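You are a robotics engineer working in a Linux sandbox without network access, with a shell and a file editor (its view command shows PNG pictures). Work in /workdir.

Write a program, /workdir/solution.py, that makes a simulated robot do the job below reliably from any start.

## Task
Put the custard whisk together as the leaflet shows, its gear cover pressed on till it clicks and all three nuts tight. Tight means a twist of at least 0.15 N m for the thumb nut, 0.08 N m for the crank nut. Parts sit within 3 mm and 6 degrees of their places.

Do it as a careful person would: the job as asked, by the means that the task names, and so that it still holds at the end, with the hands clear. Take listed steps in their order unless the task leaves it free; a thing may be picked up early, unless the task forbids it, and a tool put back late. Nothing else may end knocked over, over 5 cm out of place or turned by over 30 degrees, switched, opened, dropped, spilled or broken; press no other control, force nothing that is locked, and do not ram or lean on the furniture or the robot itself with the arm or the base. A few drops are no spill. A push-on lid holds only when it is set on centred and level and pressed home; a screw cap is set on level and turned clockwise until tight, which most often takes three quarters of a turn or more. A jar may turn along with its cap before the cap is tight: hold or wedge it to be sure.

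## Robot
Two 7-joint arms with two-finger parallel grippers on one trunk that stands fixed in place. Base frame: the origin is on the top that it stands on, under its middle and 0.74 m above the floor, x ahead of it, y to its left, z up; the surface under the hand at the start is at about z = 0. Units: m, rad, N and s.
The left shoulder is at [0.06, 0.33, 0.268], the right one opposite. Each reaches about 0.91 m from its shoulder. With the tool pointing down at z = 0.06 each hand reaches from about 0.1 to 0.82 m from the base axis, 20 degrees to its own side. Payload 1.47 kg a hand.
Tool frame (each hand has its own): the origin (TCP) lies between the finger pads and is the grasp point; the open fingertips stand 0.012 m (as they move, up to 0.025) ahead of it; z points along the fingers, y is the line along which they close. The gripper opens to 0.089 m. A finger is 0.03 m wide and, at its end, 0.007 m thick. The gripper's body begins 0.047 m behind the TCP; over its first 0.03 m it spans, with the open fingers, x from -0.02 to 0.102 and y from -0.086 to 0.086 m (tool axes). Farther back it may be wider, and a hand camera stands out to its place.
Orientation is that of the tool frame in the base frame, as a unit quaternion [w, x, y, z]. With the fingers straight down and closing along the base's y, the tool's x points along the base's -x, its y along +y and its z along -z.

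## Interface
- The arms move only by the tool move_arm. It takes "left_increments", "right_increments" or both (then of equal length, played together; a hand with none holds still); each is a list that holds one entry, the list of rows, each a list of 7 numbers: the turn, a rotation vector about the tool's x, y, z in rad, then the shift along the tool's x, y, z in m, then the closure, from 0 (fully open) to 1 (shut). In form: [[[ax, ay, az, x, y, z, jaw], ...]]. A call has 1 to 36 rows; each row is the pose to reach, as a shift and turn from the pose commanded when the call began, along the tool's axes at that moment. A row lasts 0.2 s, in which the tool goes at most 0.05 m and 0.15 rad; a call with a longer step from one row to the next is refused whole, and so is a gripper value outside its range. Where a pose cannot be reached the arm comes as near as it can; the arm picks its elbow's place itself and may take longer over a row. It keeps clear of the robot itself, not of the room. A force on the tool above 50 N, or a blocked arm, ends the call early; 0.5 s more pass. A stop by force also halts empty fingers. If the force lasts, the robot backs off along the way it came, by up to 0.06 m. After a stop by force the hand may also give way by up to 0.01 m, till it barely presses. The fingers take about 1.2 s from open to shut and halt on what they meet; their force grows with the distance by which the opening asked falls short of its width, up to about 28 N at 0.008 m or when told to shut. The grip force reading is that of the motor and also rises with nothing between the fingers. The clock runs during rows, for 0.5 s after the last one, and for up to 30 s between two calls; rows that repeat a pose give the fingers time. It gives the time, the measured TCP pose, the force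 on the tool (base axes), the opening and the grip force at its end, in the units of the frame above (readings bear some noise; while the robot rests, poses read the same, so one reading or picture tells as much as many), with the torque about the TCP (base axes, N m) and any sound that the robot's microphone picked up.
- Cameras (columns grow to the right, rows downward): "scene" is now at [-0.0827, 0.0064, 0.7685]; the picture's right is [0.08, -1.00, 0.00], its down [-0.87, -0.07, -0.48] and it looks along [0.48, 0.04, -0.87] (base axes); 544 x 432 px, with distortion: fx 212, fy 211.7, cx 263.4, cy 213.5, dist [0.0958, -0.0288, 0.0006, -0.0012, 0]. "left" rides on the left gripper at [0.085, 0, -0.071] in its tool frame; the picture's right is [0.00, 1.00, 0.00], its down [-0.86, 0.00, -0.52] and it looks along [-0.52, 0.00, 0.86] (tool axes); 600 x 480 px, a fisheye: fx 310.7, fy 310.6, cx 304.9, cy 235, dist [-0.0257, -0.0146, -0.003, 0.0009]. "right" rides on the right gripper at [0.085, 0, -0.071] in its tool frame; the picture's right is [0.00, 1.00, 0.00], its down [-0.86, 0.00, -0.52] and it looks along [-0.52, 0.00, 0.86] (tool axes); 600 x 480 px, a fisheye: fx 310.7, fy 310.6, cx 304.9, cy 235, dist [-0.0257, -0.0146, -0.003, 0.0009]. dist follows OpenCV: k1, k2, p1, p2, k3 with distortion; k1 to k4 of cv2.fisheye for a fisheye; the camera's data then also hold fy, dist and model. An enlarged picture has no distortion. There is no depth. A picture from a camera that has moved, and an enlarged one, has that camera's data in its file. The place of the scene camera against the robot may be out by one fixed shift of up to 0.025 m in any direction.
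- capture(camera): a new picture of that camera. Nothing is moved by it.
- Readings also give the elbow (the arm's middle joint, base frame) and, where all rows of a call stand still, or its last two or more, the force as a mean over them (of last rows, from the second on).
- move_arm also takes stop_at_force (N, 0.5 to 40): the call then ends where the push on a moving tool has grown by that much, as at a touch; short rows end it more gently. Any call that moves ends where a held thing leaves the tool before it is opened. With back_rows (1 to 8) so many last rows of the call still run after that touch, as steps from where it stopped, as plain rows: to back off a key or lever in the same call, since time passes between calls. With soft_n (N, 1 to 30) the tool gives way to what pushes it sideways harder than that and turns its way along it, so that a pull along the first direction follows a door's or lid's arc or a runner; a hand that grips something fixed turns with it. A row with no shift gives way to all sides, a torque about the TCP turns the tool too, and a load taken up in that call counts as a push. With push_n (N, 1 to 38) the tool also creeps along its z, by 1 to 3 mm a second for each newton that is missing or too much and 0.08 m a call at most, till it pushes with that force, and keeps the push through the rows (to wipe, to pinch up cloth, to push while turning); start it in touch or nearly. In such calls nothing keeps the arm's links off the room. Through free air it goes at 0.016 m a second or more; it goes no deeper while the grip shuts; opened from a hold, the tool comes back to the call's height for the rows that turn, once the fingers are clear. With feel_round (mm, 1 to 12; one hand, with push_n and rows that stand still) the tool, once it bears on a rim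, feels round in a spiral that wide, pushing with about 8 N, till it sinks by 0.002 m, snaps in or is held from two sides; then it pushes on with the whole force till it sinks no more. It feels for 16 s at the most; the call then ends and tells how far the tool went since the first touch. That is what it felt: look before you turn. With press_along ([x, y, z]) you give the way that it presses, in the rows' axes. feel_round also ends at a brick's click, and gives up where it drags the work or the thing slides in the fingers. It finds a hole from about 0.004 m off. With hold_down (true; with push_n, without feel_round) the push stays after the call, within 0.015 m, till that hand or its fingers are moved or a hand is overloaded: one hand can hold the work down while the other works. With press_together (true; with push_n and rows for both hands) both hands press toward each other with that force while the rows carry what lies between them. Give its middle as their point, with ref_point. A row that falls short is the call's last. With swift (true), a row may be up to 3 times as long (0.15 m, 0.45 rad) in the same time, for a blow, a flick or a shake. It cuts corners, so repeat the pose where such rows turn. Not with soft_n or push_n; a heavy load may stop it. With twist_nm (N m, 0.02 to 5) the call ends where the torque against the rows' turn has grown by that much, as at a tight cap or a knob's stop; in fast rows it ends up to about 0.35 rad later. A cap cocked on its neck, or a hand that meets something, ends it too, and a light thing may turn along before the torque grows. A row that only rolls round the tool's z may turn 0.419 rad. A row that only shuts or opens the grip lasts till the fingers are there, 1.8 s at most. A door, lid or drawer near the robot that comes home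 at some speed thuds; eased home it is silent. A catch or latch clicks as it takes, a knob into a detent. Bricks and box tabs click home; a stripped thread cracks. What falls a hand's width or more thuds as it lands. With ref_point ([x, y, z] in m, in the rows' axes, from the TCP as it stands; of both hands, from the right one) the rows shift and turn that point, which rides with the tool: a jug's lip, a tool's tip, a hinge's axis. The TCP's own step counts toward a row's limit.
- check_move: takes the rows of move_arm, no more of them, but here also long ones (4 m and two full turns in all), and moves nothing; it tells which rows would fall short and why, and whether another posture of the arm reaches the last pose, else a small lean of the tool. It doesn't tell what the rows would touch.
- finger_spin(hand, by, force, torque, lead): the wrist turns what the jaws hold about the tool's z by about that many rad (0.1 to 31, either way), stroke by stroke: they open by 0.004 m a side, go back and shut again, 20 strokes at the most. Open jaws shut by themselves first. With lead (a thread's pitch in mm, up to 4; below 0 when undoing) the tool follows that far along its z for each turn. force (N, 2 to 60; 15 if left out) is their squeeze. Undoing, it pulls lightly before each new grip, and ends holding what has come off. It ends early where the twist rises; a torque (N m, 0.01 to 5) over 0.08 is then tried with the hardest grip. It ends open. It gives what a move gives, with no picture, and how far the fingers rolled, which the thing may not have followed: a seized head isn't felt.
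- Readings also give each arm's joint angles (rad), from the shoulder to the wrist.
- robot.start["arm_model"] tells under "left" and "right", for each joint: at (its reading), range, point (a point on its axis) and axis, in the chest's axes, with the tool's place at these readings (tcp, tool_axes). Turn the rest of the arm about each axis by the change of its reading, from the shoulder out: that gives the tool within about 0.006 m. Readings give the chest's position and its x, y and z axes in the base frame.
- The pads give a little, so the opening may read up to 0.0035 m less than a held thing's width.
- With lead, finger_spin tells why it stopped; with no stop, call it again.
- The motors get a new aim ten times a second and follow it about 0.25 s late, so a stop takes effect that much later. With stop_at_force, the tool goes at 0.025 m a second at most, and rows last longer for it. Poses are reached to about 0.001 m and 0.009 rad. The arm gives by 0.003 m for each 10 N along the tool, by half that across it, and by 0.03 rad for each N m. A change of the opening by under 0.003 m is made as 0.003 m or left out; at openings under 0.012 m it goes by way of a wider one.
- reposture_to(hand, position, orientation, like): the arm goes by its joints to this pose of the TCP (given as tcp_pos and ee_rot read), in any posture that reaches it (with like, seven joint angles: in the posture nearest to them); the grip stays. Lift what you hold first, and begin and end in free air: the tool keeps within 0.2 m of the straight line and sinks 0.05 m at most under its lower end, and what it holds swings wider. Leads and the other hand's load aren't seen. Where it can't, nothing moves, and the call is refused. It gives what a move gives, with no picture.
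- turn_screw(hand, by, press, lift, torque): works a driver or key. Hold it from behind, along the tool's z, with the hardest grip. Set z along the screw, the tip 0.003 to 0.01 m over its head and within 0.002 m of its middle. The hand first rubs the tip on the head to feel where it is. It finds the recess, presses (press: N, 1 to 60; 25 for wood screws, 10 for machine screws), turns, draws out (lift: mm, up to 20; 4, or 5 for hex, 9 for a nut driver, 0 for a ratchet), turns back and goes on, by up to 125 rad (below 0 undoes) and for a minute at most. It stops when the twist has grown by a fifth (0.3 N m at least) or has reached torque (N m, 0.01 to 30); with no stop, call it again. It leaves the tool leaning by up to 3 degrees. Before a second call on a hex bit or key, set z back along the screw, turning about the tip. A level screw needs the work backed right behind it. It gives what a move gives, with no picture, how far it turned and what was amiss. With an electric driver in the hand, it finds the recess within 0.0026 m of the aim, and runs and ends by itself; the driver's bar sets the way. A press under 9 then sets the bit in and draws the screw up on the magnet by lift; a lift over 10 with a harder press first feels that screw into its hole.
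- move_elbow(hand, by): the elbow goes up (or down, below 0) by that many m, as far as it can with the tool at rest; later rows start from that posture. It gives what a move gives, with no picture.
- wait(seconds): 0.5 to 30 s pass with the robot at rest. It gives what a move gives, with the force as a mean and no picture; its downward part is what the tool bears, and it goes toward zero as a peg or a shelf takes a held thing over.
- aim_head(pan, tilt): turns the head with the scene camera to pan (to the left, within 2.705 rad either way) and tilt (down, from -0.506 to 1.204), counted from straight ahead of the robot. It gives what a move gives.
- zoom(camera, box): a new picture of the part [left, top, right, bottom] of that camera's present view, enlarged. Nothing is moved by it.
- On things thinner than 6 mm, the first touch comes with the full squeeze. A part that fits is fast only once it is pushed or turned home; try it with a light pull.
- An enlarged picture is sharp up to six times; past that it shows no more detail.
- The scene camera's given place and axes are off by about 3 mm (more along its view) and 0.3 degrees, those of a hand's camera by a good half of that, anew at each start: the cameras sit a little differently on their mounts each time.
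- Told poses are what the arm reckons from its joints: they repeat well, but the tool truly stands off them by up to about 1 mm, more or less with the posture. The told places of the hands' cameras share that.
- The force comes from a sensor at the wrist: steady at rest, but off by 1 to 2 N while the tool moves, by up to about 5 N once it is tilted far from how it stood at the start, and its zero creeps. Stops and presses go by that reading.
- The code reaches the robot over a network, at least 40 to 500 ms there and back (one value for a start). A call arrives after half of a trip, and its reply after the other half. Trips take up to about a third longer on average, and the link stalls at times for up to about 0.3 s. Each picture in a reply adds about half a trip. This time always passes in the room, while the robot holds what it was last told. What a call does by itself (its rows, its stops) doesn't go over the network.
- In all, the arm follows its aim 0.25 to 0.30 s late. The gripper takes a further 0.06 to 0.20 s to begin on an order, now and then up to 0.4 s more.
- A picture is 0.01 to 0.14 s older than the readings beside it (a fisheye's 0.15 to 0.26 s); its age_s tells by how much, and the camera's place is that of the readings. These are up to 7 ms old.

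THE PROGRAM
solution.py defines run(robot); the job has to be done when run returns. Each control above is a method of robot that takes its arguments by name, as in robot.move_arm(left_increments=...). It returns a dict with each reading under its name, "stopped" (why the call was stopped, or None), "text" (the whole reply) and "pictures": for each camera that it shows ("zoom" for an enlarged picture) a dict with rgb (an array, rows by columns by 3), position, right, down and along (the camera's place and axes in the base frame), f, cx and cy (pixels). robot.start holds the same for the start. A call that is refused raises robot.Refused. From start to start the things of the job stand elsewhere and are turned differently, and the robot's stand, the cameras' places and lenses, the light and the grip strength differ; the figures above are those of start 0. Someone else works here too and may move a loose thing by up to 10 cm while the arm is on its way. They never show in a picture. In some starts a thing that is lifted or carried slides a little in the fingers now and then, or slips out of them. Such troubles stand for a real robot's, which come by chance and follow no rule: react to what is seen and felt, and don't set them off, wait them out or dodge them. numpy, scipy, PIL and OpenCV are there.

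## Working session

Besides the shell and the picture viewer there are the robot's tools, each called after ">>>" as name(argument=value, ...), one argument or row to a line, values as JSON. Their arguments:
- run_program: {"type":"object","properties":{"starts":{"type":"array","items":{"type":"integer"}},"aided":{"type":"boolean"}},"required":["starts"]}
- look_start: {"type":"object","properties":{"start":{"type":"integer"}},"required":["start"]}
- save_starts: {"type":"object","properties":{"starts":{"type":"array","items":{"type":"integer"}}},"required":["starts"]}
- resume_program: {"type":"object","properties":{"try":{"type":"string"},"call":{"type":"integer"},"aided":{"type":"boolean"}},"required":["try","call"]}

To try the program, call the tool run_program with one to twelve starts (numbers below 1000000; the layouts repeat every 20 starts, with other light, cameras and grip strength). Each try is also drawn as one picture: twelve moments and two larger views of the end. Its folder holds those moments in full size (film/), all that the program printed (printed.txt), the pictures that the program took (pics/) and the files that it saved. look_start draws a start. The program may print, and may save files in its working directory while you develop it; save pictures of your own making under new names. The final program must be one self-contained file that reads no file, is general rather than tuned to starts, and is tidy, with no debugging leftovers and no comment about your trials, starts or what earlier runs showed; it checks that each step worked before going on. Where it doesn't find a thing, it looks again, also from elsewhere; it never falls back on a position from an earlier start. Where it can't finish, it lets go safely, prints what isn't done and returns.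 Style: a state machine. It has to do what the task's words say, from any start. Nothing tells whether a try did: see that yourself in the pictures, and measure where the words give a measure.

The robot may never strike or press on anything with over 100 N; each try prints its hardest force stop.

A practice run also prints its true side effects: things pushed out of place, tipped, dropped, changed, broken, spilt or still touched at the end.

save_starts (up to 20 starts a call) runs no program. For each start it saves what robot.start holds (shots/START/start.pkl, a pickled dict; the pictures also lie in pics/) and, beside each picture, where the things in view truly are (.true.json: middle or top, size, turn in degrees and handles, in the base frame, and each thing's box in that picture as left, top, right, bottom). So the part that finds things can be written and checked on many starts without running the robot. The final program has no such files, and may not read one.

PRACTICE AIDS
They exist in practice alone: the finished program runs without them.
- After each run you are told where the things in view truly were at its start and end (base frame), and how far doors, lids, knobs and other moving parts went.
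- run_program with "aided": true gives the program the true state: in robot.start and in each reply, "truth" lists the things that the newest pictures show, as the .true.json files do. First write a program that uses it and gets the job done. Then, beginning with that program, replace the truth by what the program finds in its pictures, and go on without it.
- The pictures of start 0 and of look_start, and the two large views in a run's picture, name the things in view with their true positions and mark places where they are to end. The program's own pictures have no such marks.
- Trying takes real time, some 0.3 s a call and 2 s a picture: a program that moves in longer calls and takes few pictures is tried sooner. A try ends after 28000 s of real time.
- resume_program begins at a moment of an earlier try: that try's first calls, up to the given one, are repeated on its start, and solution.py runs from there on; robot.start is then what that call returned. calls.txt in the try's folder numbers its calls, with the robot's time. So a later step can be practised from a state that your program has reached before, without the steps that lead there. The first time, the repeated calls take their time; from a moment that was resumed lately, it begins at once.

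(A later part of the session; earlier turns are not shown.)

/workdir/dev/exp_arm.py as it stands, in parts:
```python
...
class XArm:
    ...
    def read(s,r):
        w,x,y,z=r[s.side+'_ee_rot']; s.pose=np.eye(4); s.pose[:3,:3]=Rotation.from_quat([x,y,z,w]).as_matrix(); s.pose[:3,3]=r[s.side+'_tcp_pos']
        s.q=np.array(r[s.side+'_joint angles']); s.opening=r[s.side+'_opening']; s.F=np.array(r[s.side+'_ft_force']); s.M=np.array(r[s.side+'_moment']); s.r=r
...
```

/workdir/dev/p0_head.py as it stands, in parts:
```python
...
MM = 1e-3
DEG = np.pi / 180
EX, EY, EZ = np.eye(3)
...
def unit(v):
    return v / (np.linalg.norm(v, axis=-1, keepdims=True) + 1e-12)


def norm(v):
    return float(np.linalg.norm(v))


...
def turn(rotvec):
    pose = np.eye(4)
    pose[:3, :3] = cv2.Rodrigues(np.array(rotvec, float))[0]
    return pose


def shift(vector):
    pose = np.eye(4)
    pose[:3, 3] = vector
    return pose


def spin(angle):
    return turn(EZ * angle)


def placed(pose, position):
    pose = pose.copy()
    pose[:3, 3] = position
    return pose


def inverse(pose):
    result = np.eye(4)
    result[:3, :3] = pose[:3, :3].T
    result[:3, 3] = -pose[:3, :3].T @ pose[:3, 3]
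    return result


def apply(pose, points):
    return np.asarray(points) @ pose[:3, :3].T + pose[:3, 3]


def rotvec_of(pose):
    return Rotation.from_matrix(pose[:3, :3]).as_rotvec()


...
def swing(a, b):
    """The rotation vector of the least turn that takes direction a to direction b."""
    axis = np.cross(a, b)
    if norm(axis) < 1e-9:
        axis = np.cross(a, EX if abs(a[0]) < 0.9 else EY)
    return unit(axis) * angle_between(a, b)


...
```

View /workdir/v/a.png

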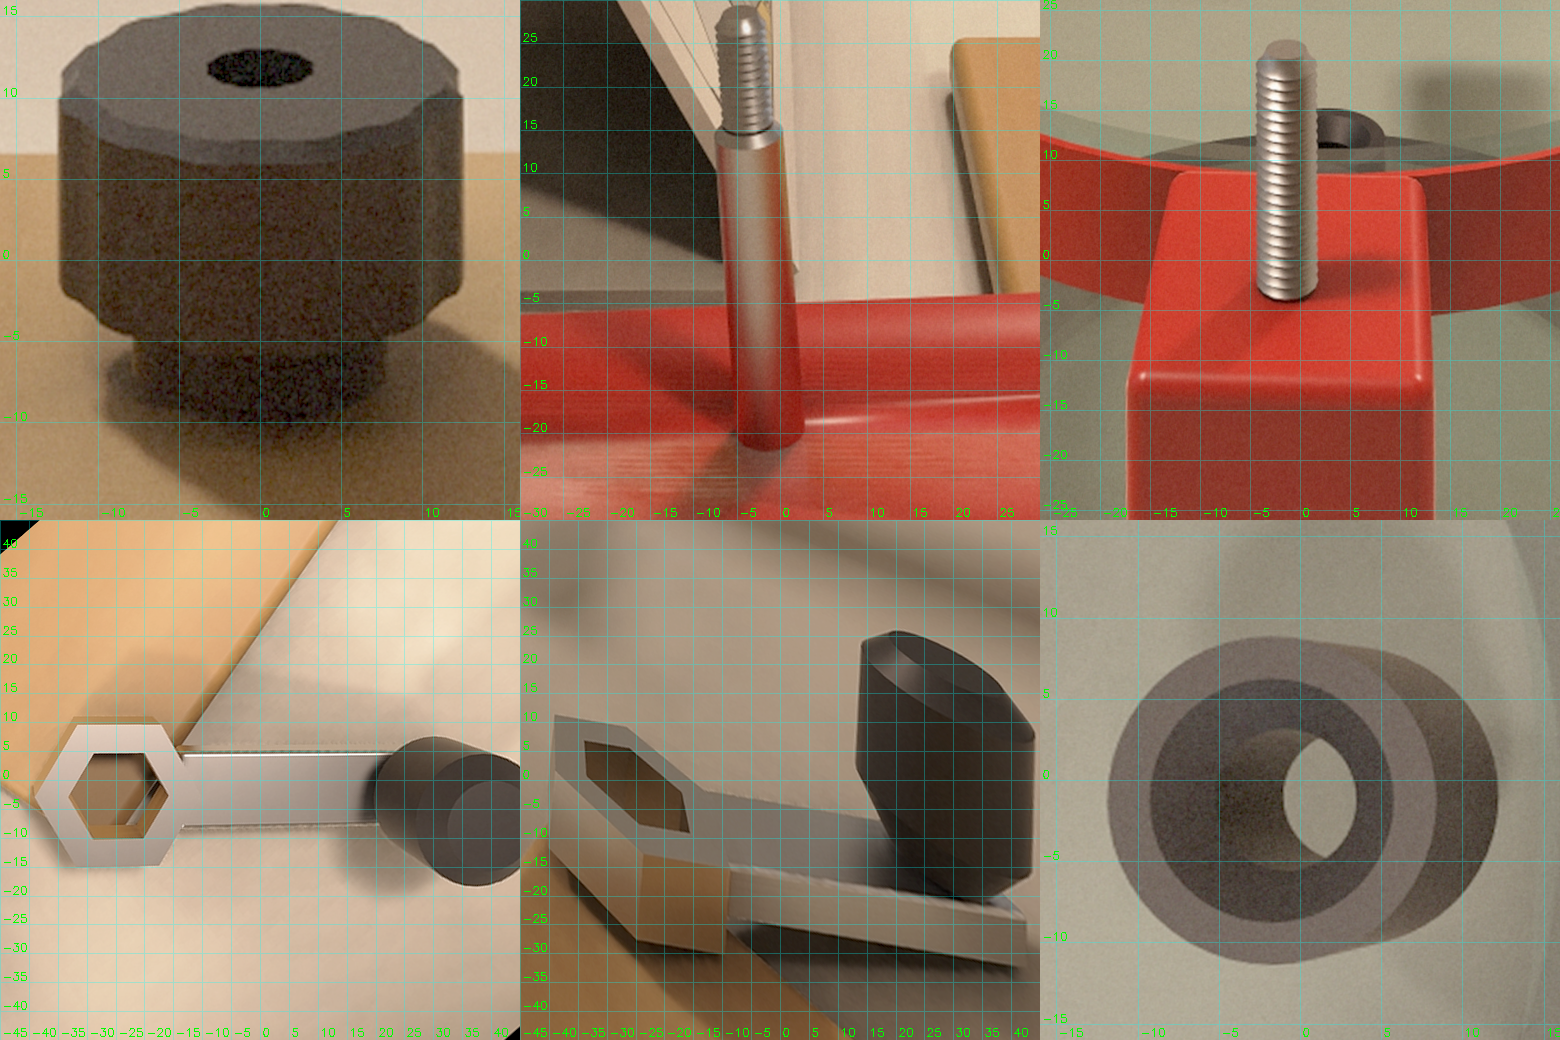

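View /workdir/v/b.png

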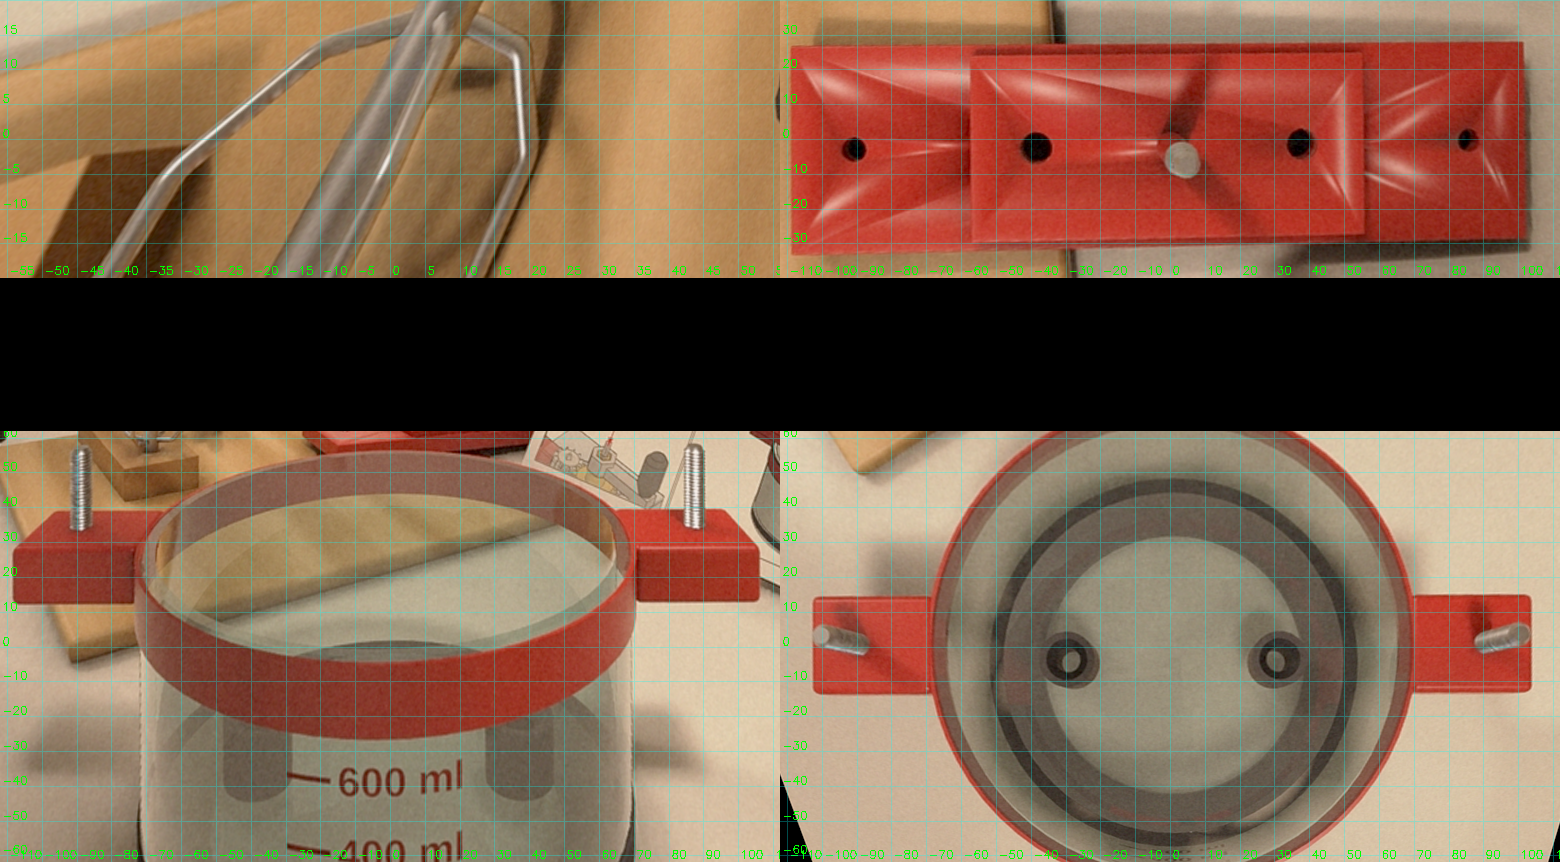

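```bash
cd /workdir; cat > dev/p1_shape.py <<'EOF'
# ---------------------------------------------------------------------------------------------
# Shapes: the edges that a camera sees of a part, and the convex lumps that hide them
# ---------------------------------------------------------------------------------------------

def circle(radius, z, count=32, phase=0.0, at=(0.0, 0.0)):
    angles = phase + np.arange(count) * 2 * np.pi / count
    return np.c_[at[0] + radius * np.cos(angles), at[1] + radius * np.sin(angles), np.full(count, z)]


def hexagon(across_flats, z, phase=0.0):
    return circle(across_flats / np.sqrt(3), z, 6, phase)


def rectangle(x0, x1, y0, y1, z):
    return np.array([[x0, y0, z], [x1, y0, z], [x1, y1, z], [x0, y1, z]], float)


def lathe(profile, count=32, at=(0.0, 0.0)):
    return [circle(radius, z, count, at=at) for radius, z in profile]


def block(x0, x1, y0, y1, z0, z1):
    return [rectangle(x0, x1, y0, y1, z0), rectangle(x0, x1, y0, y1, z1)]


def wire(a, b, radius):
    along = shift(a) @ turn(swing(EZ, np.subtract(b, a)))
    return [apply(along, circle(radius, z, 14)) for z in (0, norm(np.subtract(b, a)))]


class Shape:
    """Made of lofts (stacks of convex loops) and rims (lines on a face), given in mm."""

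    def __init__(self, lofts, rims=(), hidden=(), spacing=0.8):
        rows = [row for loops in lofts for row in self.loft_edges(loops)]
        for loop, normal in rims:
            rows.append((loop, np.roll(loop, -1, 0), *[np.tile(normal, (len(loop), 1))] * 2))
        a, b, self.face_a, self.face_b = (np.concatenate(column) for column in zip(*rows))
        self.ends = np.stack([a, b], 1) * MM
        cosine = (self.face_a * self.face_b).sum(1)
        self.sharp = (cosine < np.cos(28 * DEG)) | (np.arange(len(a)) >= len(a) - sum(len(r[0]) for r in rims))
        length = np.linalg.norm(b - a, axis=1)
        count = np.ceil(length / spacing).astype(int)
        self.edge = np.repeat(np.arange(len(a)), count)
        self.share = np.concatenate([(np.arange(n) + 0.5) / n for n in count])[:, None]
        self.points = (a[self.edge] * (1 - self.share) + b[self.edge] * self.share) * MM
        self.tangents = unit(b - a)[self.edge]
        self.lengths = (length / np.maximum(count, 1))[self.edge]
        self.lumps = [np.vstack(loops[i:i + 2]) * MM
                      for loops in (*lofts, *hidden) for i in range(len(loops) - 1)]
        planes = [np.unique(ConvexHull(lump).equations.round(6), axis=0) for lump in self.lumps]
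        self.planes = np.vstack(planes).astype(np.float32)
        self.first_plane = np.cumsum([0] + [len(p) for p in planes[:-1]])
        corners = np.vstack(self.lumps)
        self.corners = corners[ConvexHull(corners).vertices]
        self.middle = (corners.min(0) + corners.max(0)) / 2
        self.radius = float(np.linalg.norm(self.corners - self.middle, axis=1).max())
        self.templates = {}

    @staticmethod
    def loft_edges(loops):
        up = unit(loops[-1].mean(0) - loops[0].mean(0))
        faces = [np.tile(-up, (len(loops[0]), 1))]
        for low, high in zip(loops, loops[1:]):
            faces.append(unit(np.cross(np.roll(low, -1, 0) - low, high - low)))
            yield low, high, np.roll(faces[-1], 1, 0), faces[-1]
        faces.append(-faces[0])
        for loop, below, above in zip(loops, faces, faces[1:]):
            yield loop, np.roll(loop, -1, 0), below, above

    def hides(self, points, eye):
        """Which of the points this shape hides from the eye (all in the shape's frame)."""
        points = np.asarray(points, np.float32).reshape(-1, 3)
        height = points @ self.planes[:, :3].T + self.planes[:, 3]
        rate = (self.planes[:, :3] @ eye + self.planes[:, 3]).astype(np.float32) - height
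        crossing = -height / np.where(np.abs(rate) < 1e-9, 1e-9, rate)
        enter = np.maximum.reduceat(np.where(rate < 0, crossing, 0), self.first_plane, 1)
        leave = np.minimum.reduceat(np.where(rate >= 0, crossing, 1), self.first_plane, 1)
        return (np.maximum(enter, 0) < np.minimum(leave, 1)).any(1)

    def seen_from(self, eye, most=700):
        """Indices and weights of the edge points that the eye sees."""
        sight = eye - self.ends.mean(1)
        front_a, front_b = (self.face_a * sight).sum(1) > 0, (self.face_b * sight).sum(1) > 0
        weight = np.where(front_a != front_b, 1.0, 0.6 * (self.sharp & front_a))[self.edge]
        weight *= self.lengths * np.linalg.norm(np.cross(self.tangents, unit(eye - self.points)), axis=1)
        total = np.cumsum(weight)
        index, count = np.unique(np.searchsorted(total, (np.arange(most) + 0.5) / most * total[-1]),
                                 return_counts=True)
        outward = unit(self.face_a + self.face_b)[self.edge[index]]
        free = ~self.hides(self.points[index] + 0.12 * MM * outward, eye)
        return index[free], count[free].astype(float)

    def template(self, direction):
        """A few edge points as seen from afar in about this direction."""
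        key = tuple(np.round(direction * 5).astype(int))
        if key not in self.templates:
            index, weight = self.seen_from(self.middle + 0.25 * unit(np.array(key, float)), 220)
            self.templates[key] = self.points[index] - self.middle, self.tangents[index], weight / weight.sum()
        return self.templates[key]


EOF
cat > dev/p2_vision.py <<'EOF'
# ---------------------------------------------------------------------------------------------
# Pictures, and fitting a shape's edges to them
# ---------------------------------------------------------------------------------------------

class View:
    """A picture without distortion and its camera's pose (x right, y down, z along the view)."""

    def __init__(self, rgb, camera, focal, centre, blockers=()):
        self.rgb, self.camera, self.focal, self.centre = rgb, camera, focal, np.array(centre, float)
        self.blockers = list(blockers)
        self.tensors = {}

    @property
    def eye(self):
        return self.camera[:3, 3]

    def project(self, points):
        local = apply(inverse(self.camera), points)
        depth = np.maximum(local[..., 2:], 1e-3)
        return self.centre + self.focal * local[..., :2] / depth, depth[..., 0]

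    def ray(self, pixels):
        flat = (np.asarray(pixels, float) - self.centre) / self.focal
        return unit(np.concatenate([flat, np.ones_like(flat[..., :1])], -1) @ self.camera[:3, :3].T)

    def on_plane(self, pixels, height):
        ray = self.ray(pixels)
        return self.eye + ray * (height - self.eye[2]) / np.minimum(ray[..., 2:], -1e-3)

    def inside(self, pixels, border=3):
        return ((pixels > border) & (pixels < np.array(self.rgb.shape[1::-1]) - 1 - border)).all(-1)

    def sees(self, points):
        free = self.inside(self.project(points)[0])
        for shape, pose in self.blockers:
            local = inverse(pose)
            free &= ~shape.hides(apply(local, points), apply(local, self.eye))
        return free

    def tensor(self, blur):
        """The colour gradient's outer product at each pixel."""
        if blur not in self.tensors:
            image = cv2.GaussianBlur(np.log(self.rgb.astype(np.float32) + 20), (0, 0), blur)
            gx, gy = (cv2.Sobel(image, cv2.CV_32F, *order, scale=blur / 8) for order in ((1, 0), (0, 1)))
            self.tensors[blur] = np.dstack([(gx * gx).mean(2), (gx * gy).mean(2), (gy * gy).mean(2)])
        return self.tensors[blur]

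    def aimed(self, point, reach, size):
        """The part of the picture round a point, as a camera aimed at that point would take it."""
        camera = placed(turn(swing(self.camera[:3, 2], point - self.eye)) @ self.camera, self.eye)
        view = View(None, camera, size / 2 * norm(point - self.eye) / reach, [size / 2] * 2, self.blockers)
        grid = np.dstack(np.meshgrid(np.arange(size), np.arange(size)))
        pixels = self.project(self.eye + view.ray(grid))[0].astype(np.float32)
        shrink = np.linalg.norm(pixels[size // 2, size // 2 + 1] - pixels[size // 2, size // 2])
        rgb = cv2.GaussianBlur(self.rgb, (0, 0), max(0.4 * shrink, 0.3))
        view.rgb = cv2.remap(rgb, pixels, None, cv2.INTER_LINEAR, borderMode=cv2.BORDER_REPLICATE)
        return view


def edge_strength(tensor, nx, ny):
    """The gradient across an edge with this normal, less that along it."""
    xx, xy, yy = tensor[..., 0], tensor[..., 1], tensor[..., 2]
    across = np.maximum(xx * nx * nx + 2 * xy * nx * ny + yy * ny * ny, 0)
    return np.sqrt(across) - 1.3 * np.sqrt(np.maximum(xx + yy - across, 0))


def match_edges(view, pixels, normals, reach):
    """For each pixel, the offset along its normal to the likeliest edge, and how clear that edge is."""
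    blur = 1.1 if reach < 5 else 1.8 if reach < 12 else 3.0
    step = 0.6 * blur
    offsets = np.arange(-int(reach / step) - 1, int(reach / step) + 2) * step
    line = (pixels[:, None] + offsets[None, :, None] * normals[:, None]).astype(np.float32)
    tangent = (normals[:, None, ::-1] * [1, -1] * 1.5 * blur).astype(np.float32)
    tensor = sum(cv2.remap(view.tensor(blur), line + k * tangent, None, cv2.INTER_LINEAR) for k in (-1, 0, 1)) / 3
    strength = edge_strength(tensor, normals[:, :1], normals[:, 1:])
    left, middle, right = strength[:, :-2], strength[:, 1:-1], strength[:, 2:]
    clear = np.where((middle >= left) & (middle > right) & (middle > 0.004), middle / (np.abs(middle) + 0.02), 0)
    best = (clear * np.exp(-1.2 * (offsets[1:-1] / reach) ** 2)).argmax(1)
    rows = np.arange(len(best))
    left, middle, right = left[rows, best], middle[rows, best], right[rows, best]
    finer = 0.5 * (left - right) / np.minimum(left + right - 2 * middle, -1e-9)
    return offsets[best + 1] + np.clip(finer, -0.5, 0.5) * step, clear[rows, best]


@dataclass
class Fit:
    pose: np.ndarray
    scores: list
    slips: np.ndarray = None

    @property
    def score(self):
        return float(np.mean(self.scores))


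def visible_edges(shape, pose, view, most):
    index, weight = shape.seen_from(apply(inverse(pose), view.eye), most)
    free = view.sees(apply(pose, shape.points[index]))
    return index[free], weight[free] / max(weight[free].sum(), 0.35 * weight.sum(), 1e-9)


def edge_normals(view, points, tangents):
    pixels, depth = view.project(points)
    along = unit(view.project(points + 0.1 * MM * tangents)[0] - pixels)
    return pixels, along[:, ::-1] * [1, -1], depth


def fit_edges(shape, pose, views, reach=3 * MM, loose=(10 * MM, 20 * DEG), axes=np.eye(3), play=0.3 * MM, most=600):
    """Moves the shape until its edges lie on those in the views.

    reach: how far off the first pose may be. loose: the spread allowed round it, as shift and turn (one value
    or three, along the given axes). play: how far each view's camera may stand off its told place.
    """
    first, count = pose, 6 + 2 * len(views)
    spread = np.r_[np.ones(3) * loose[0], np.ones(3) * loose[1]]
    prior = np.zeros((count, count))
    prior[:6, :6] = np.kron(np.eye(2), axes) @ np.diag(spread ** -2) @ np.kron(np.eye(2), axes).T
    prior[6:, 6:] = np.eye(count - 6) * play ** -2
    slips, scores = np.zeros((len(views), 2)), [0.0] * len(views)
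    for stage, share in enumerate((1, 1, 0.7, 0.5, 0.35, 0.25, 0.15, 0.1, 0, 0)):
        if stage % 3 == 0:
            seen = [visible_edges(shape, pose, view, most) for view in views]
        pivot = apply(pose, shape.middle)
        terms = []
        for k, (view, (index, weight)) in enumerate(zip(views, seen)):
            if len(index) < 5:
                scores[k] = 0.0
                continue
            points = apply(pose, shape.points[index])
            pixels, normals, depth = edge_normals(view, points, shape.tangents[index] @ pose[:3, :3].T)
            scale = view.focal / depth
            window = max(share * reach * scale.mean(), 2.2, 0.25 * MM * scale.mean())
            offset, clear = match_edges(view, pixels + slips[k] * scale.mean(), normals, window)
            scores[k] = float(weight @ (clear * np.exp(-(offset / window / 0.7) ** 2)))
            slope = (pixels - view.centre) / view.focal
            push = np.c_[normals, -(normals * slope).sum(1)] @ view.camera[:3, :3].T
            jacobian = np.zeros((len(index), count))
            jacobian[:, :6] = np.c_[push, np.cross(points - pivot, push)]
            jacobian[:, 6 + 2 * k:8 + 2 * k] = normals
            terms.append((jacobian, offset / scale, weight * clear, 0.35 * window / scale.mean()))
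        state = np.r_[pivot - apply(first, shape.middle), rotvec_of(pose @ first.T), slips.ravel()]
        step = np.zeros(count)
        for _ in range(4):
            hessian, gradient = prior.copy(), -prior @ state
            for jacobian, offset, weight, noise in terms:
                weight = 60 * weight / (noise ** 2 + (offset - jacobian @ step) ** 2)
                hessian += jacobian.T @ (jacobian * weight[:, None])
                gradient += jacobian.T @ (offset * weight)
            step = np.linalg.solve(hessian, gradient)
        pose = shift(pivot + step[:3]) @ turn(step[3:6]) @ shift(-pivot) @ pose
        slips += step[6:].reshape(-1, 2)
    return Fit(pose, scores, slips)


EOF
cat > dev/models_fit.py <<'EOF'
# parametric models for measuring
def tooth(root,tip,h,w,wt,knee,ch,top,angle):
    def sec(z,k,t): return np.array([[root-1,-w*k,z],[knee,-w*k,z],[t,-wt*k,z],[t,wt*k,z],[knee,w*k,z],[root-1,w*k,z]])
    return [apply(spin(angle),l) for l in (sec(0,top,tip-0.5),sec(ch,1,tip),sec(h-ch,1,tip),sec(h,top,tip-0.5))]
def sg(root=12,tip=16.8,h=12,w=1.4,wt=0.6,knee=14.6,ch=2,top=0.4,sq=4.3):
    return [lathe([(root,0),(root,h)])]+[tooth(root,tip,h,w,wt,knee,ch,top,(15+30*k)*DEG) for k in range(12)],[(circle(sq,h,4),EZ)]
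def lg(root=19.5,tip=24.3,h=12,w=1.4,wt=0.6,knee=22.1,ch=2,top=0.4,hub=10,hz=23.5,af=14,H=35,cz=33.5,caf=12.5,hole=5):
    return [lathe([(root,0),(root,h)]),lathe([(hub,h),(hub,hz)]),[hexagon(af,hz),hexagon(af,cz),hexagon(caf,H)]]+[tooth(root,tip,h,w,wt,knee,ch,top,(20*k)*DEG) for k in range(18)],[(circle(hole,H),EZ)]
def cover(a=59,b=29,H=25,hole=11): return [block(-a,a,-b,b,0,H)],[(circle(hole,H),EZ)]
def cnut(R=11.1,rb=7.9,hb=4.5,hs=5.5,hc=15,H=16,rt=10.3,hole=3.3):
    return [lathe([(rb,0),(rb,hb),(R,hs),(R,hc),(rt,H)])],[(circle(hole,H),EZ),(circle(hole,0),-EZ)]
def tnut(R=12.3,rb=7.9,hb=6,hs=7,hc=17,H=18,rt=11.5,hole=3.3): return cnut(R,rb,hb,hs,hc,H,rt,hole)
def crank(af=24,h=10,inner=14.6,w=6.5,z0=3,z1=9,end=62,kx=54,kr=10,k0=7,kz0=13,kz1=37,H=40,kt=7):
    return [[hexagon(af,0),hexagon(af,h)],block(10,end,-w,w,z0,z1),lathe([(k0,z1),(kr,kz0),(kr,kz1),(kt,H)],at=(kx,0))],[(hexagon(inner,h),EZ),(hexagon(inner,0),-EZ)]
def beater(r=3.9,r0=3,z0=1.2,zs=86,sq=3.9,zt=96,H=102,st=1.6,a0=23,a1=62,r1=12,b0=26,b1=58,r2=16,c0=36,c1=48,wr=1.0):
    path=[(r-1,a0),(r1,b0),(r2,c0),(r2,c1),(r1,b1),(r-1,a1)]
    W=[wire(apply(spin(k*np.pi/2+np.pi/4),[p[0],0,p[1]]),apply(spin(k*np.pi/2+np.pi/4),[q[0],0,q[1]]),wr) for k in range(4) for p,q in zip(path,path[1:])]
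    return [lathe([(r0,0),(r,z0),(r,zs)],24),[circle(sq,zs,4),circle(sq,zt,4),circle(st,H,4)]]+W,[]
def bridge(a=105,b=29,t=8,pa=56,pb=26,pt=12,sx=88,sr=3.4,bx=37.9,br=4.3,pr=4,pz=48,tr=3,tz=60.5,H=62,tt=2):
    return [block(-a,a,-b,b,0,t),block(-pa,pa,-pb,pb,t,pt),lathe([(pr,pt),(pr,pz)],24),lathe([(tr,pz),(tr,tz),(tt,H)],24)],[(circle(sr,t,at=(s*sx,0)),EZ) for s in (1,-1)]+[(circle(br,pt,at=(s*bx,0)),EZ) for s in (1,-1)]
def jar(R=68,z0=66,z1=80,lx=102,lw=14,l0=66,l1=82,sx=88,sr=3,sz=103.5,H=105,st=2,bx=37.9,kr=10,kz=26,kf=7.5,k0=6):
    L=[lathe([(R,z0),(R,z1)],64)]; rims=[]
    for s in (1,-1):
        L+=[block(*sorted((s*(R-2),s*lx)),-lw,lw,l0,l1),lathe([(sr,l1),(sr,sz),(st,H)],24,at=(s*sx,0))]
    return L,rims
def sockets(bx=37.9,kr=10,kz=26,kf=7.5,k0=6,hole=4.3):
    return [lathe([(kr,k0),(kr,kz)],at=(s*bx,0)) for s in (1,-1)],[(circle(kf,kz,at=(s*bx,0)),EZ) for s in (1,-1)]
def fingers(w=15,tip=12,back=-25,pad=2,t=7,fw=15,ftip=12,o=44.4):
    L=[]
    for s in (1,-1):
        L+=[block(-w,w,*sorted((s*o,s*(o+pad))),back,tip),block(-fw,fw,*sorted((s*(o+pad),s*(o+t))),0,ftip)]
    return L,[]
EOF
cat > dev/lib.py <<'EOF'
import pickle,sys,inspect,time,json
for _f in ('p0_head','p1_shape','p2_vision'): exec(open(f'/workdir/dev/{_f}.py').read())
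np.set_printoptions(precision=2,suppress=True,linewidth=170)
def mkview(p,fix=np.eye(4)):
    C=np.eye(4); C[:3,:3]=Rotation.from_matrix(np.c_[p['right'],p['down'],p['along']]).as_matrix(); C[:3,3]=p['position']
    return View(p['rgb'],C@fix,p['f'],[p['cx'],p['cy']])
def draw(shape,pose,view,slip=(0,0),sc=1.0,crop=True,col=(0,255,0),im=None):
    idx,w=visible_edges(shape,pose,view,900); px,d=view.project(apply(pose,shape.points[idx]))
    if im is None: im=(255*(view.rgb[:,:,::-1]/255.)**0.7).astype(np.uint8).copy()
    if len(idx)==0: return im
    px=px+np.array(slip)*view.focal/d.mean()
    if crop:
        c=(px.min(0)+px.max(0))/2; r=(px.max(0)-px.min(0)).max()*0.56; N=int(400*sc); k=N/2/r
        im=cv2.warpAffine(im,np.array([[k,0,N/2-k*c[0]],[0,k,N/2-k*c[1]]]),(N,N),flags=cv2.INTER_CUBIC); px=(px-c)*k+N/2
    for p in px: cv2.circle(im,(int(p[0]*16),int(p[1]*16)),8,col,-1,cv2.LINE_AA,4)
    return im
def grid(ims,cols):
    H=max(i.shape[0] for i in ims); W=max(i.shape[1] for i in ims)
    M=np.zeros(((len(ims)+cols-1)//cols*H,cols*W,3),np.uint8)
    for k,i in enumerate(ims): M[k//cols*H:k//cols*H+i.shape[0],k%cols*W:k%cols*W+i.shape[1]]=i
    return M
def fitdims(fn,pose,views,free=None,init={},reach=(1.5,1,0.7,0.5,0.3,0.25),play=0.4,sig=1.5,fixpose=None,spacing=0.8):
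    D={k:float(v.default) for k,v in inspect.signature(fn).parameters.items()}; D.update(init); D0=dict(D)
    free=list(D) if free is None else free
    slips=np.zeros((len(views),2)); n=6+2*len(views)+len(free)
    for rc in reach:
      for rep in range(2):
        S=Shape(*fn(**D),spacing=spacing); dP=[]
        for k in free:
            S2=Shape(*fn(**{**D,k:D[k]+0.01}),spacing=50); de=(S2.ends-S.ends)[S.edge]/0.01
            dP.append(de[:,0]*(1-S.share)+de[:,1]*S.share)
        pivot=apply(pose,S.middle); Js=[];os_=[];ws=[]
        for k,v in enumerate(views):
            idx,w=visible_edges(S,pose,v,1200); P=apply(pose,S.points[idx]); px,nr,d=edge_normals(v,P,S.tangents[idx]@pose[:3,:3].T); sc=v.focal/d
            win=max(rc*MM*sc.mean(),2.2); o,c=match_edges(v,px+slips[k]*sc.mean(),nr,win)
            push=np.c_[nr,-(nr*(px-v.centre)/v.focal).sum(1)]@v.camera[:3,:3].T
            J=np.zeros((len(idx),n)); J[:,:6]=np.c_[push,np.cross(P-pivot,push)]; J[:,6+2*k:8+2*k]=nr
            for j,dp in enumerate(dP): J[:,6+2*len(views)+j]=((dp[idx]@pose[:3,:3].T)*push).sum(1)
            Js.append(J); os_.append(o/sc); ws.append(np.c_[w*c,np.full(len(w),0.35*win/sc.mean())])
        J=np.vstack(Js); o=np.concatenate(os_); w=np.vstack(ws)
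        pr=np.r_[[1/0.01**2]*3,[1/0.2**2]*3,[1/(play*MM)**2]*(2*len(views)),[1/sig**2]*len(free)]
        state=np.r_[np.zeros(6),slips.ravel(),[D[k]-D0[k] for k in free]]; st=np.zeros(n)
        for _ in range(4):
            W=200*w[:,0]/(w[:,1]**2+(o-J@st)**2); st=np.linalg.solve(np.diag(pr)+J.T@(J*W[:,None]),J.T@(o*W)-pr*state)
        pose=shift(pivot+st[:3])@turn(st[3:6])@shift(-pivot)@pose; slips+=st[6:6+2*len(views)].reshape(-1,2)
        for j,k in enumerate(free): D[k]+=st[6+2*len(views)+j]
    return D,pose,slips,Shape(*fn(**D),spacing=spacing)
EOF
cat > /tmp/f.py <<'EOF'
exec(open('/workdir/dev/lib.py').read()); exec(open('/workdir/dev/models_fit.py').read())
L=pickle.load(open('/workdir/runs/004_start0/log.pkl','rb'))
ims=[]
for ids in ((0,1),(3,4)):
    V=[mkview(L[i][3]) for i in ids]; T=L[ids[0]][2]
    S=Shape(*fingers()); 
    f=fit_edges(S,T,V,3*MM,(2*MM,0.3*DEG),play=0.01*MM)
    print(f.scores,(inverse(T)@f.pose)[:3,3]*1000,rotvec_of(inverse(T)@f.pose)/DEG, apply(inverse(T),V[0].eye)*1000, V[0].camera[:3,2]@T[:3,:3])
    ims+=[draw(S,f.pose,v,sc=1.9) for v in V]
cv2.imwrite('/workdir/v/a.png',grid(ims,2))
EOF
python3 /tmp/f.py
```

```text
[0.3810829026388085, 0.42905455893225447] [-1.    0.82 -3.5 ] [0.43 0.36 0.54] [ 83.8   -0.31 -71.3 ] [-0.52  0.    0.86]
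[0.4339922882003249, 0.3934650213860519] [-2.12  0.72 -1.32] [ 0.23 -0.17  0.43] [ 85.2   -0.07 -71.1 ] [-0.52  0.    0.86]
```

View /workdir/v/a.png

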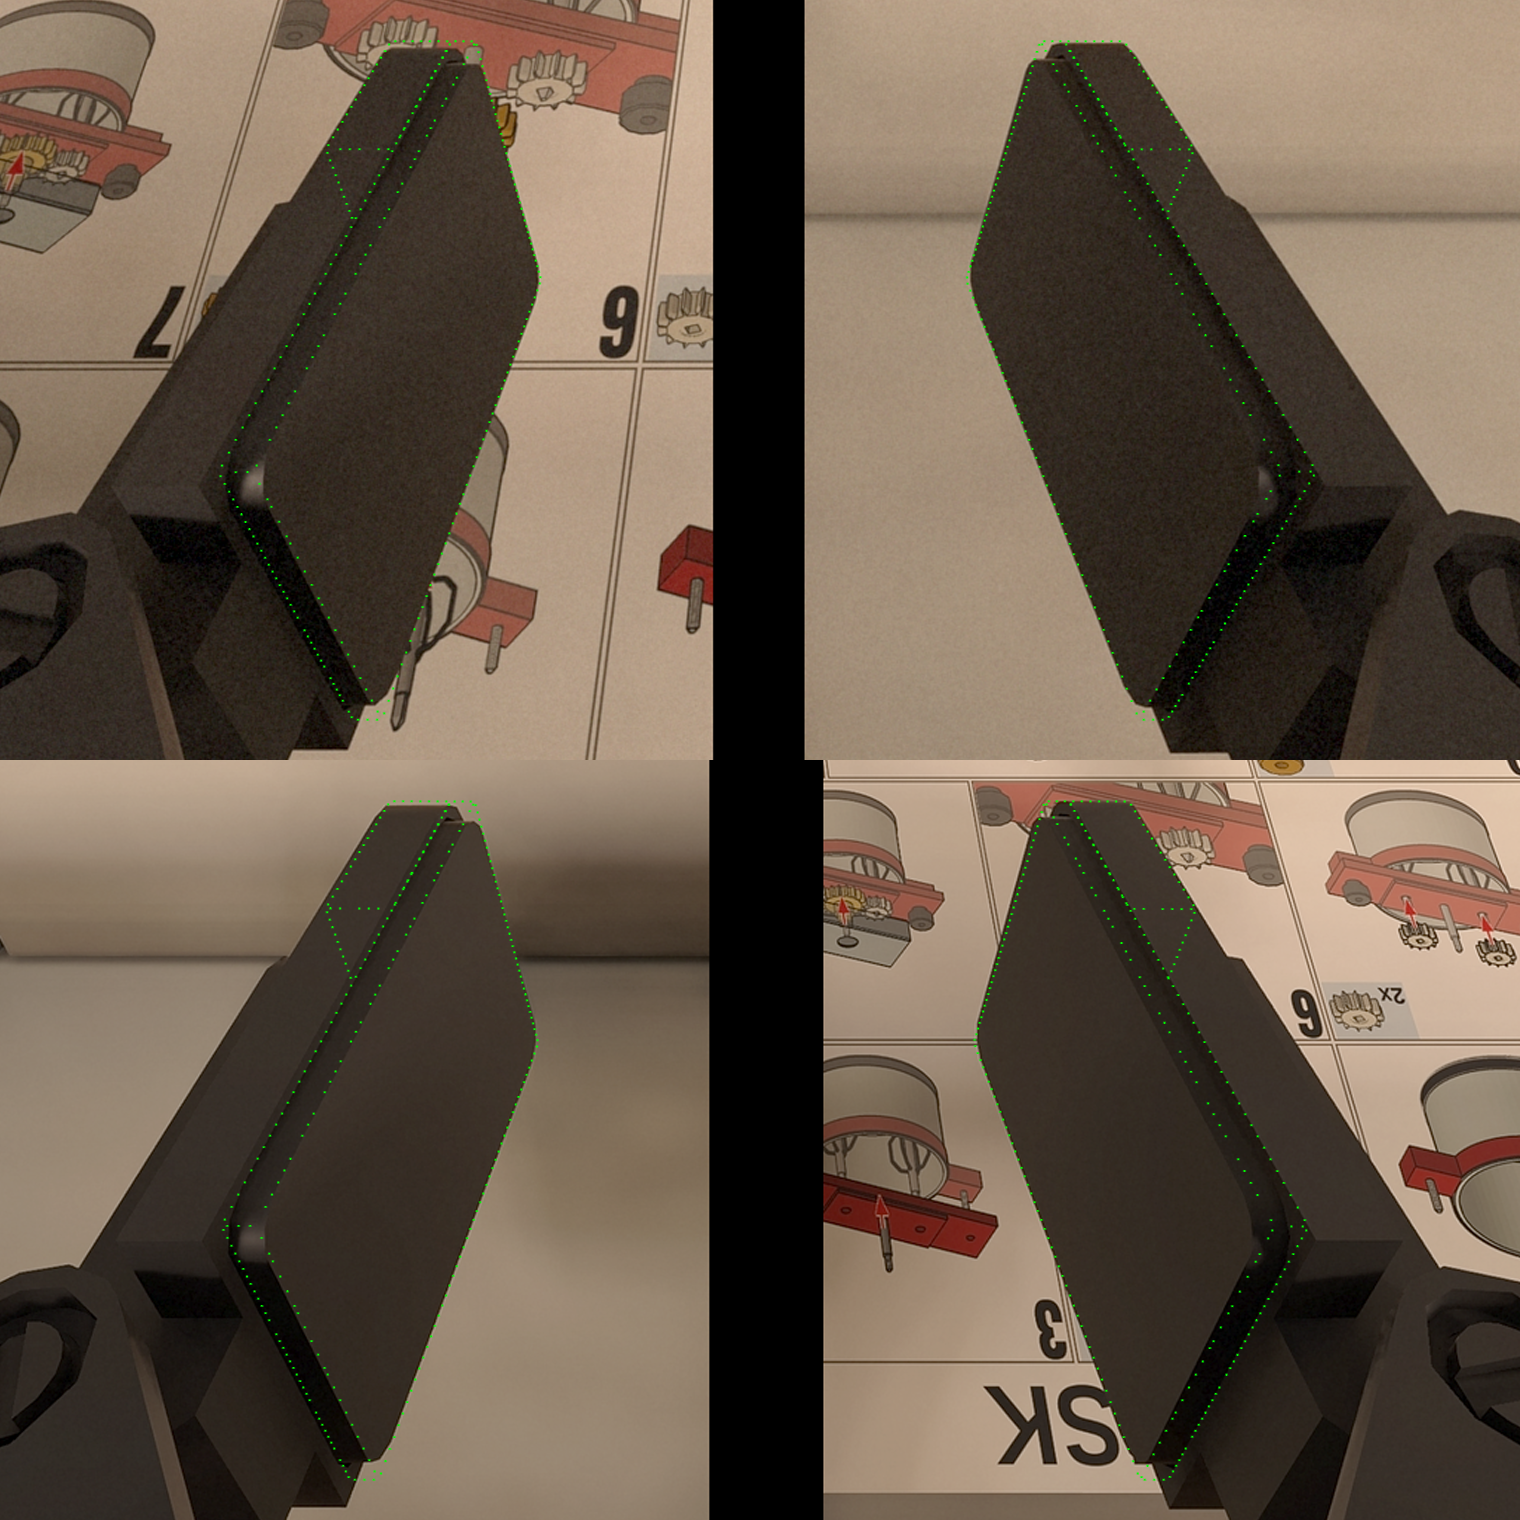

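```bash
cd /workdir; cat > /tmp/f.py <<'EOF'
exec(open('/workdir/dev/lib.py').read())
def qpose(r,h):
    w,x,y,z=r[h+'_ee_rot']; T=np.eye(4); T[:3,:3]=Rotation.from_quat([x,y,z,w]).as_matrix(); T[:3,3]=r[h+'_tcp_pos']; return T
def undist(p,T):
    v=mkview(p); v.camera=inverse(T)@v.camera; F=700; v.focal=F; v.centre=np.array([500.,-20])
    g=np.dstack(np.meshgrid(np.arange(1000),np.arange(600))); xy=(g-v.centre)/F; r=np.linalg.norm(xy,axis=2,keepdims=True)+1e-9; th=np.arctan(r); k=p['dist']
    td=th*(1+k[0]*th**2+k[1]*th**4+k[2]*th**6+k[3]*th**8); uv=xy/r*td*[p['f'],p['fy']]+[p['cx'],p['cy']]
    v.rgb=cv2.remap(p['rgb'],uv.astype(np.float32),None,cv2.INTER_CUBIC); return v
def fing(fx=-15,fy0=44.4,fy1=44.4,tz0=12,tz1=12,oy0=51.4,oy1=51.4,ez=12,ky0=52.6,ky1=52.6):
    R=[]
    for s in (1,-1):
        for a,b in (([fx,fy0,-22],[fx,fy1,9]),([-12,44.4,tz0],[12,44.4,tz1]),([15,oy0,-3],[15,oy1,9]),([15,47.5,ez],[15,50.5,ez]),([15,ky0,-23],[15,ky1,-8])):
            R.append((np.array([a,b])*[1,s,1],unit(np.array([1,0,-1.]))))
    return [],R,[block(-1,1,-1,1,0,1)]
G=[]
for s in range(20):
    st=pickle.load(open(f'/workdir/shots/{s}/start.pkl','rb'))
    for h in ('left','right'): G.append([undist(st['pictures'][h],qpose(st,h))])
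E=np.array([g[0].eye for g in G])*1000; print('told',E.mean(0),E.std(0), np.mean([g[0].camera[:3,2] for g in G],0)*100)
D={k:float(v.default) for k,v in inspect.signature(fing).parameters.items()}
free=[k for k in D if k not in('fy0',)]
poses=[np.eye(4) for g in G]
for it,rc in enumerate((4,3,3,2,2,1,1,0.6,0.6,0.6)):
    S=Shape(*fing(**D)); dP=[]
    for k in free:
        de=(Shape(*fing(**{**D,k:D[k]+0.01})).ends-S.ends)[S.edge]/0.01; dP.append(de[:,0]*(1-S.share)+de[:,1]*S.share)
    n=6*len(G)+len(free); H=np.zeros((n,n)); g_=np.zeros(n); rms=[]
    for i,(vs,pose) in enumerate(zip(G,poses)):
        v=vs[0]; P=apply(pose,S.points); px,nr,d=edge_normals(v,P,S.tangents@pose[:3,:3].T); sc=v.focal/d
        o,c=match_edges(v,px,nr,rc*MM*sc.mean()); o=o/sc
        push=np.c_[nr,-(nr*(px-v.centre)/v.focal).sum(1)]@v.camera[:3,:3].T
        J=np.c_[push,np.cross(P-v.eye,push),np.array([(dp*push).sum(1) for dp in dP]).T]
        W=c**3/((0.2*rc*MM)**2+o**2); ix=np.r_[6*i:6*i+6,6*len(G):n]; rms.append(np.median(abs(o))*1000)
        H[np.ix_(ix,ix)]+=J.T@(J*W[:,None]); g_[ix]+=J.T@(o*W)
        pr=np.r_[[1/MM**2]*3,[1/(0.15*DEG)**2]*3]; H[ix[:6],ix[:6]]+=pr; g_[ix[:6]]-=pr*np.r_[apply(pose,v.eye)-v.eye,rotvec_of(pose)]
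    H[6*len(G):,6*len(G):]+=np.eye(len(free))
    st=np.linalg.solve(H,g_)
    for i in range(len(G)): e=G[i][0].eye; poses[i]=shift(e+st[6*i:6*i+3])@turn(st[6*i+3:6*i+6])@shift(-e)@poses[i]
    for j,k in enumerate(free): D[k]+=st[6*len(G)+j]
print({k:round(float(v),2) for k,v in D.items()},np.round(rms,2))
X=np.array([np.r_[(apply(p,g[0].eye)-g[0].eye)*1000,rotvec_of(p)/DEG] for p,g in zip(poses,G)]); print(X[:4],X.mean(0),X.std(0))
TE=np.array([apply(inverse(p),g[0].eye) for p,g in zip(poses,G)])*1000; print('true',TE.mean(0),TE.std(0), np.corrcoef(X[:,0],E[:,0])[0,1])
L=pickle.load(open('/workdir/runs/004_start0/log.pkl','rb')); ims=[]
for ids in ((0,1),(3,4)):
    V=[mkview(L[i][3]) for i in ids]; T=L[ids[0]][2]
    for v in V: v.camera=inverse(T)@v.camera
    S=Shape(*fing(**D)); S.middle=V[0].eye
    f=fit_edges(S,np.eye(4),V,3*MM,(1.5*MM,0.15*DEG),play=0.01*MM); print(f.scores,(apply(f.pose,V[0].eye)-V[0].eye)*1000,rotvec_of(f.pose)/DEG)
    ims+=[draw(S,f.pose,v,sc=1.2) for v in V]
cv2.imwrite('/workdir/v/a.png',grid(ims,4))
EOF
sed -i 's/^        a, b, self.face_a, self.face_b = /        a, b, self.face_a, self.face_b = /' dev/p1_shape.py; python3 /tmp/f.py
```

```text
told [ 85.11  -0.07 -71.17] [0.58 0.49 0.18] [-51.71   0.    85.59]
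{'fx': -13.56, 'fy0': 44.4, 'fy1': 44.49, 'tz0': 9.57, 'tz1': 9.71, 'oy0': 52.34, 'oy1': 52.3, 'ez': 10.37, 'ky0': 53.23, 'ky1': 53.18} [0.04 0.08 0.09 0.05 0.05 0.05 0.05 0.06 0.07 0.06 0.06 0.29 0.04 0.04 0.04 0.04 0.06 0.07 0.05 0.09 0.06 0.04 0.03 0.06 0.04 0.08 0.07 0.08 0.07 0.07 0.08 0.06 0.06
 0.05 0.04 0.08 0.05 0.07 0.09 0.06]
[[-1.76  0.71 -0.88  0.11 -0.16  0.01]
 [-2.69  0.21  1.74 -0.04 -0.35 -0.05]
 [ 2.09  1.06 -0.75  0.03  0.17 -0.02]
 [ 0.11 -0.9   1.23  0.06  0.2   0.08]] [-0.25 -0.2   0.05  0.04  0.    0.01] [1.51 0.82 1.51 0.17 0.2  0.16]
true [ 85.36   0.12 -71.22] [1.49 0.8  1.58] 0.22569312798052427
[0.5363207473358651, 0.5209060381409687] [-2.03  0.16 -0.93] [ 0.08 -0.01 -0.28]
[0.5402010344564208, 0.5998817427046856] [-3.61  0.22  1.58] [-0.05 -0.09 -0.08]
```

```bash
cd /workdir; cat >> /tmp/f.py <<'EOF'
print('at tip', np.array([apply(p,[0,0,0.01])-[0,0,0.01] for p in poses])[:2]*1000, np.array([apply(p,[0,0,0.01])-[0,0,0.01] for p in poses]).std(0)*1000)
for ids in ((0,1),(3,4)):
    V=[mkview(L[i][3]) for i in ids]; T=L[ids[0]][2]
    for v in V: v.camera=inverse(T)@v.camera
    S=Shape(*fing(**D)); S.middle=V[0].eye
    f=fit_edges(S,np.eye(4),V,3*MM,(1.5*MM,0.15*DEG),play=0.01*MM); print((apply(f.pose,[0,0,0.01])-[0,0,0.01])*1000)
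L5=pickle.load(open('/workdir/runs/005_start0/log.pkl','rb'))
print(np.array([apply(inverse(l[2]),l[3]['position'])*1000 for l in L[3:30:3]]).T)
print(np.array([apply(inverse(l[2]),l[3]['position'])*1000 for l in L5[0:30:3]]).T)
EOF
python3 /tmp/f.py | tail -10
```

```text
at tip [[-1.98  0.54 -1.11]
 [-3.19  0.35  1.21]] [1.71 0.96 1.42]
[-2.03  0.46 -0.93]
[-3.74  0.41  1.45]
[[ 85.2   84.8   85.    85.4   84.88  84.9   85.06  84.94  84.96]
 [ -0.07  -0.25   0.    -0.48  -0.24  -0.23   0.06  -0.04  -0.23]
 [-71.1  -71.2  -71.38 -71.1  -70.16 -71.5  -71.32 -71.23 -71.07]]
[[ 85.49  86.21  86.    84.88  85.    84.28  84.93  85.88  85.94  85.72]
 [ -1.38   0.23   0.49   0.2   -1.14   0.9   -1.37  -0.3    0.17  -1.01]
 [-71.2  -71.33 -71.   -71.8  -71.45 -70.99 -71.25 -71.33 -71.63 -71.04]]
```

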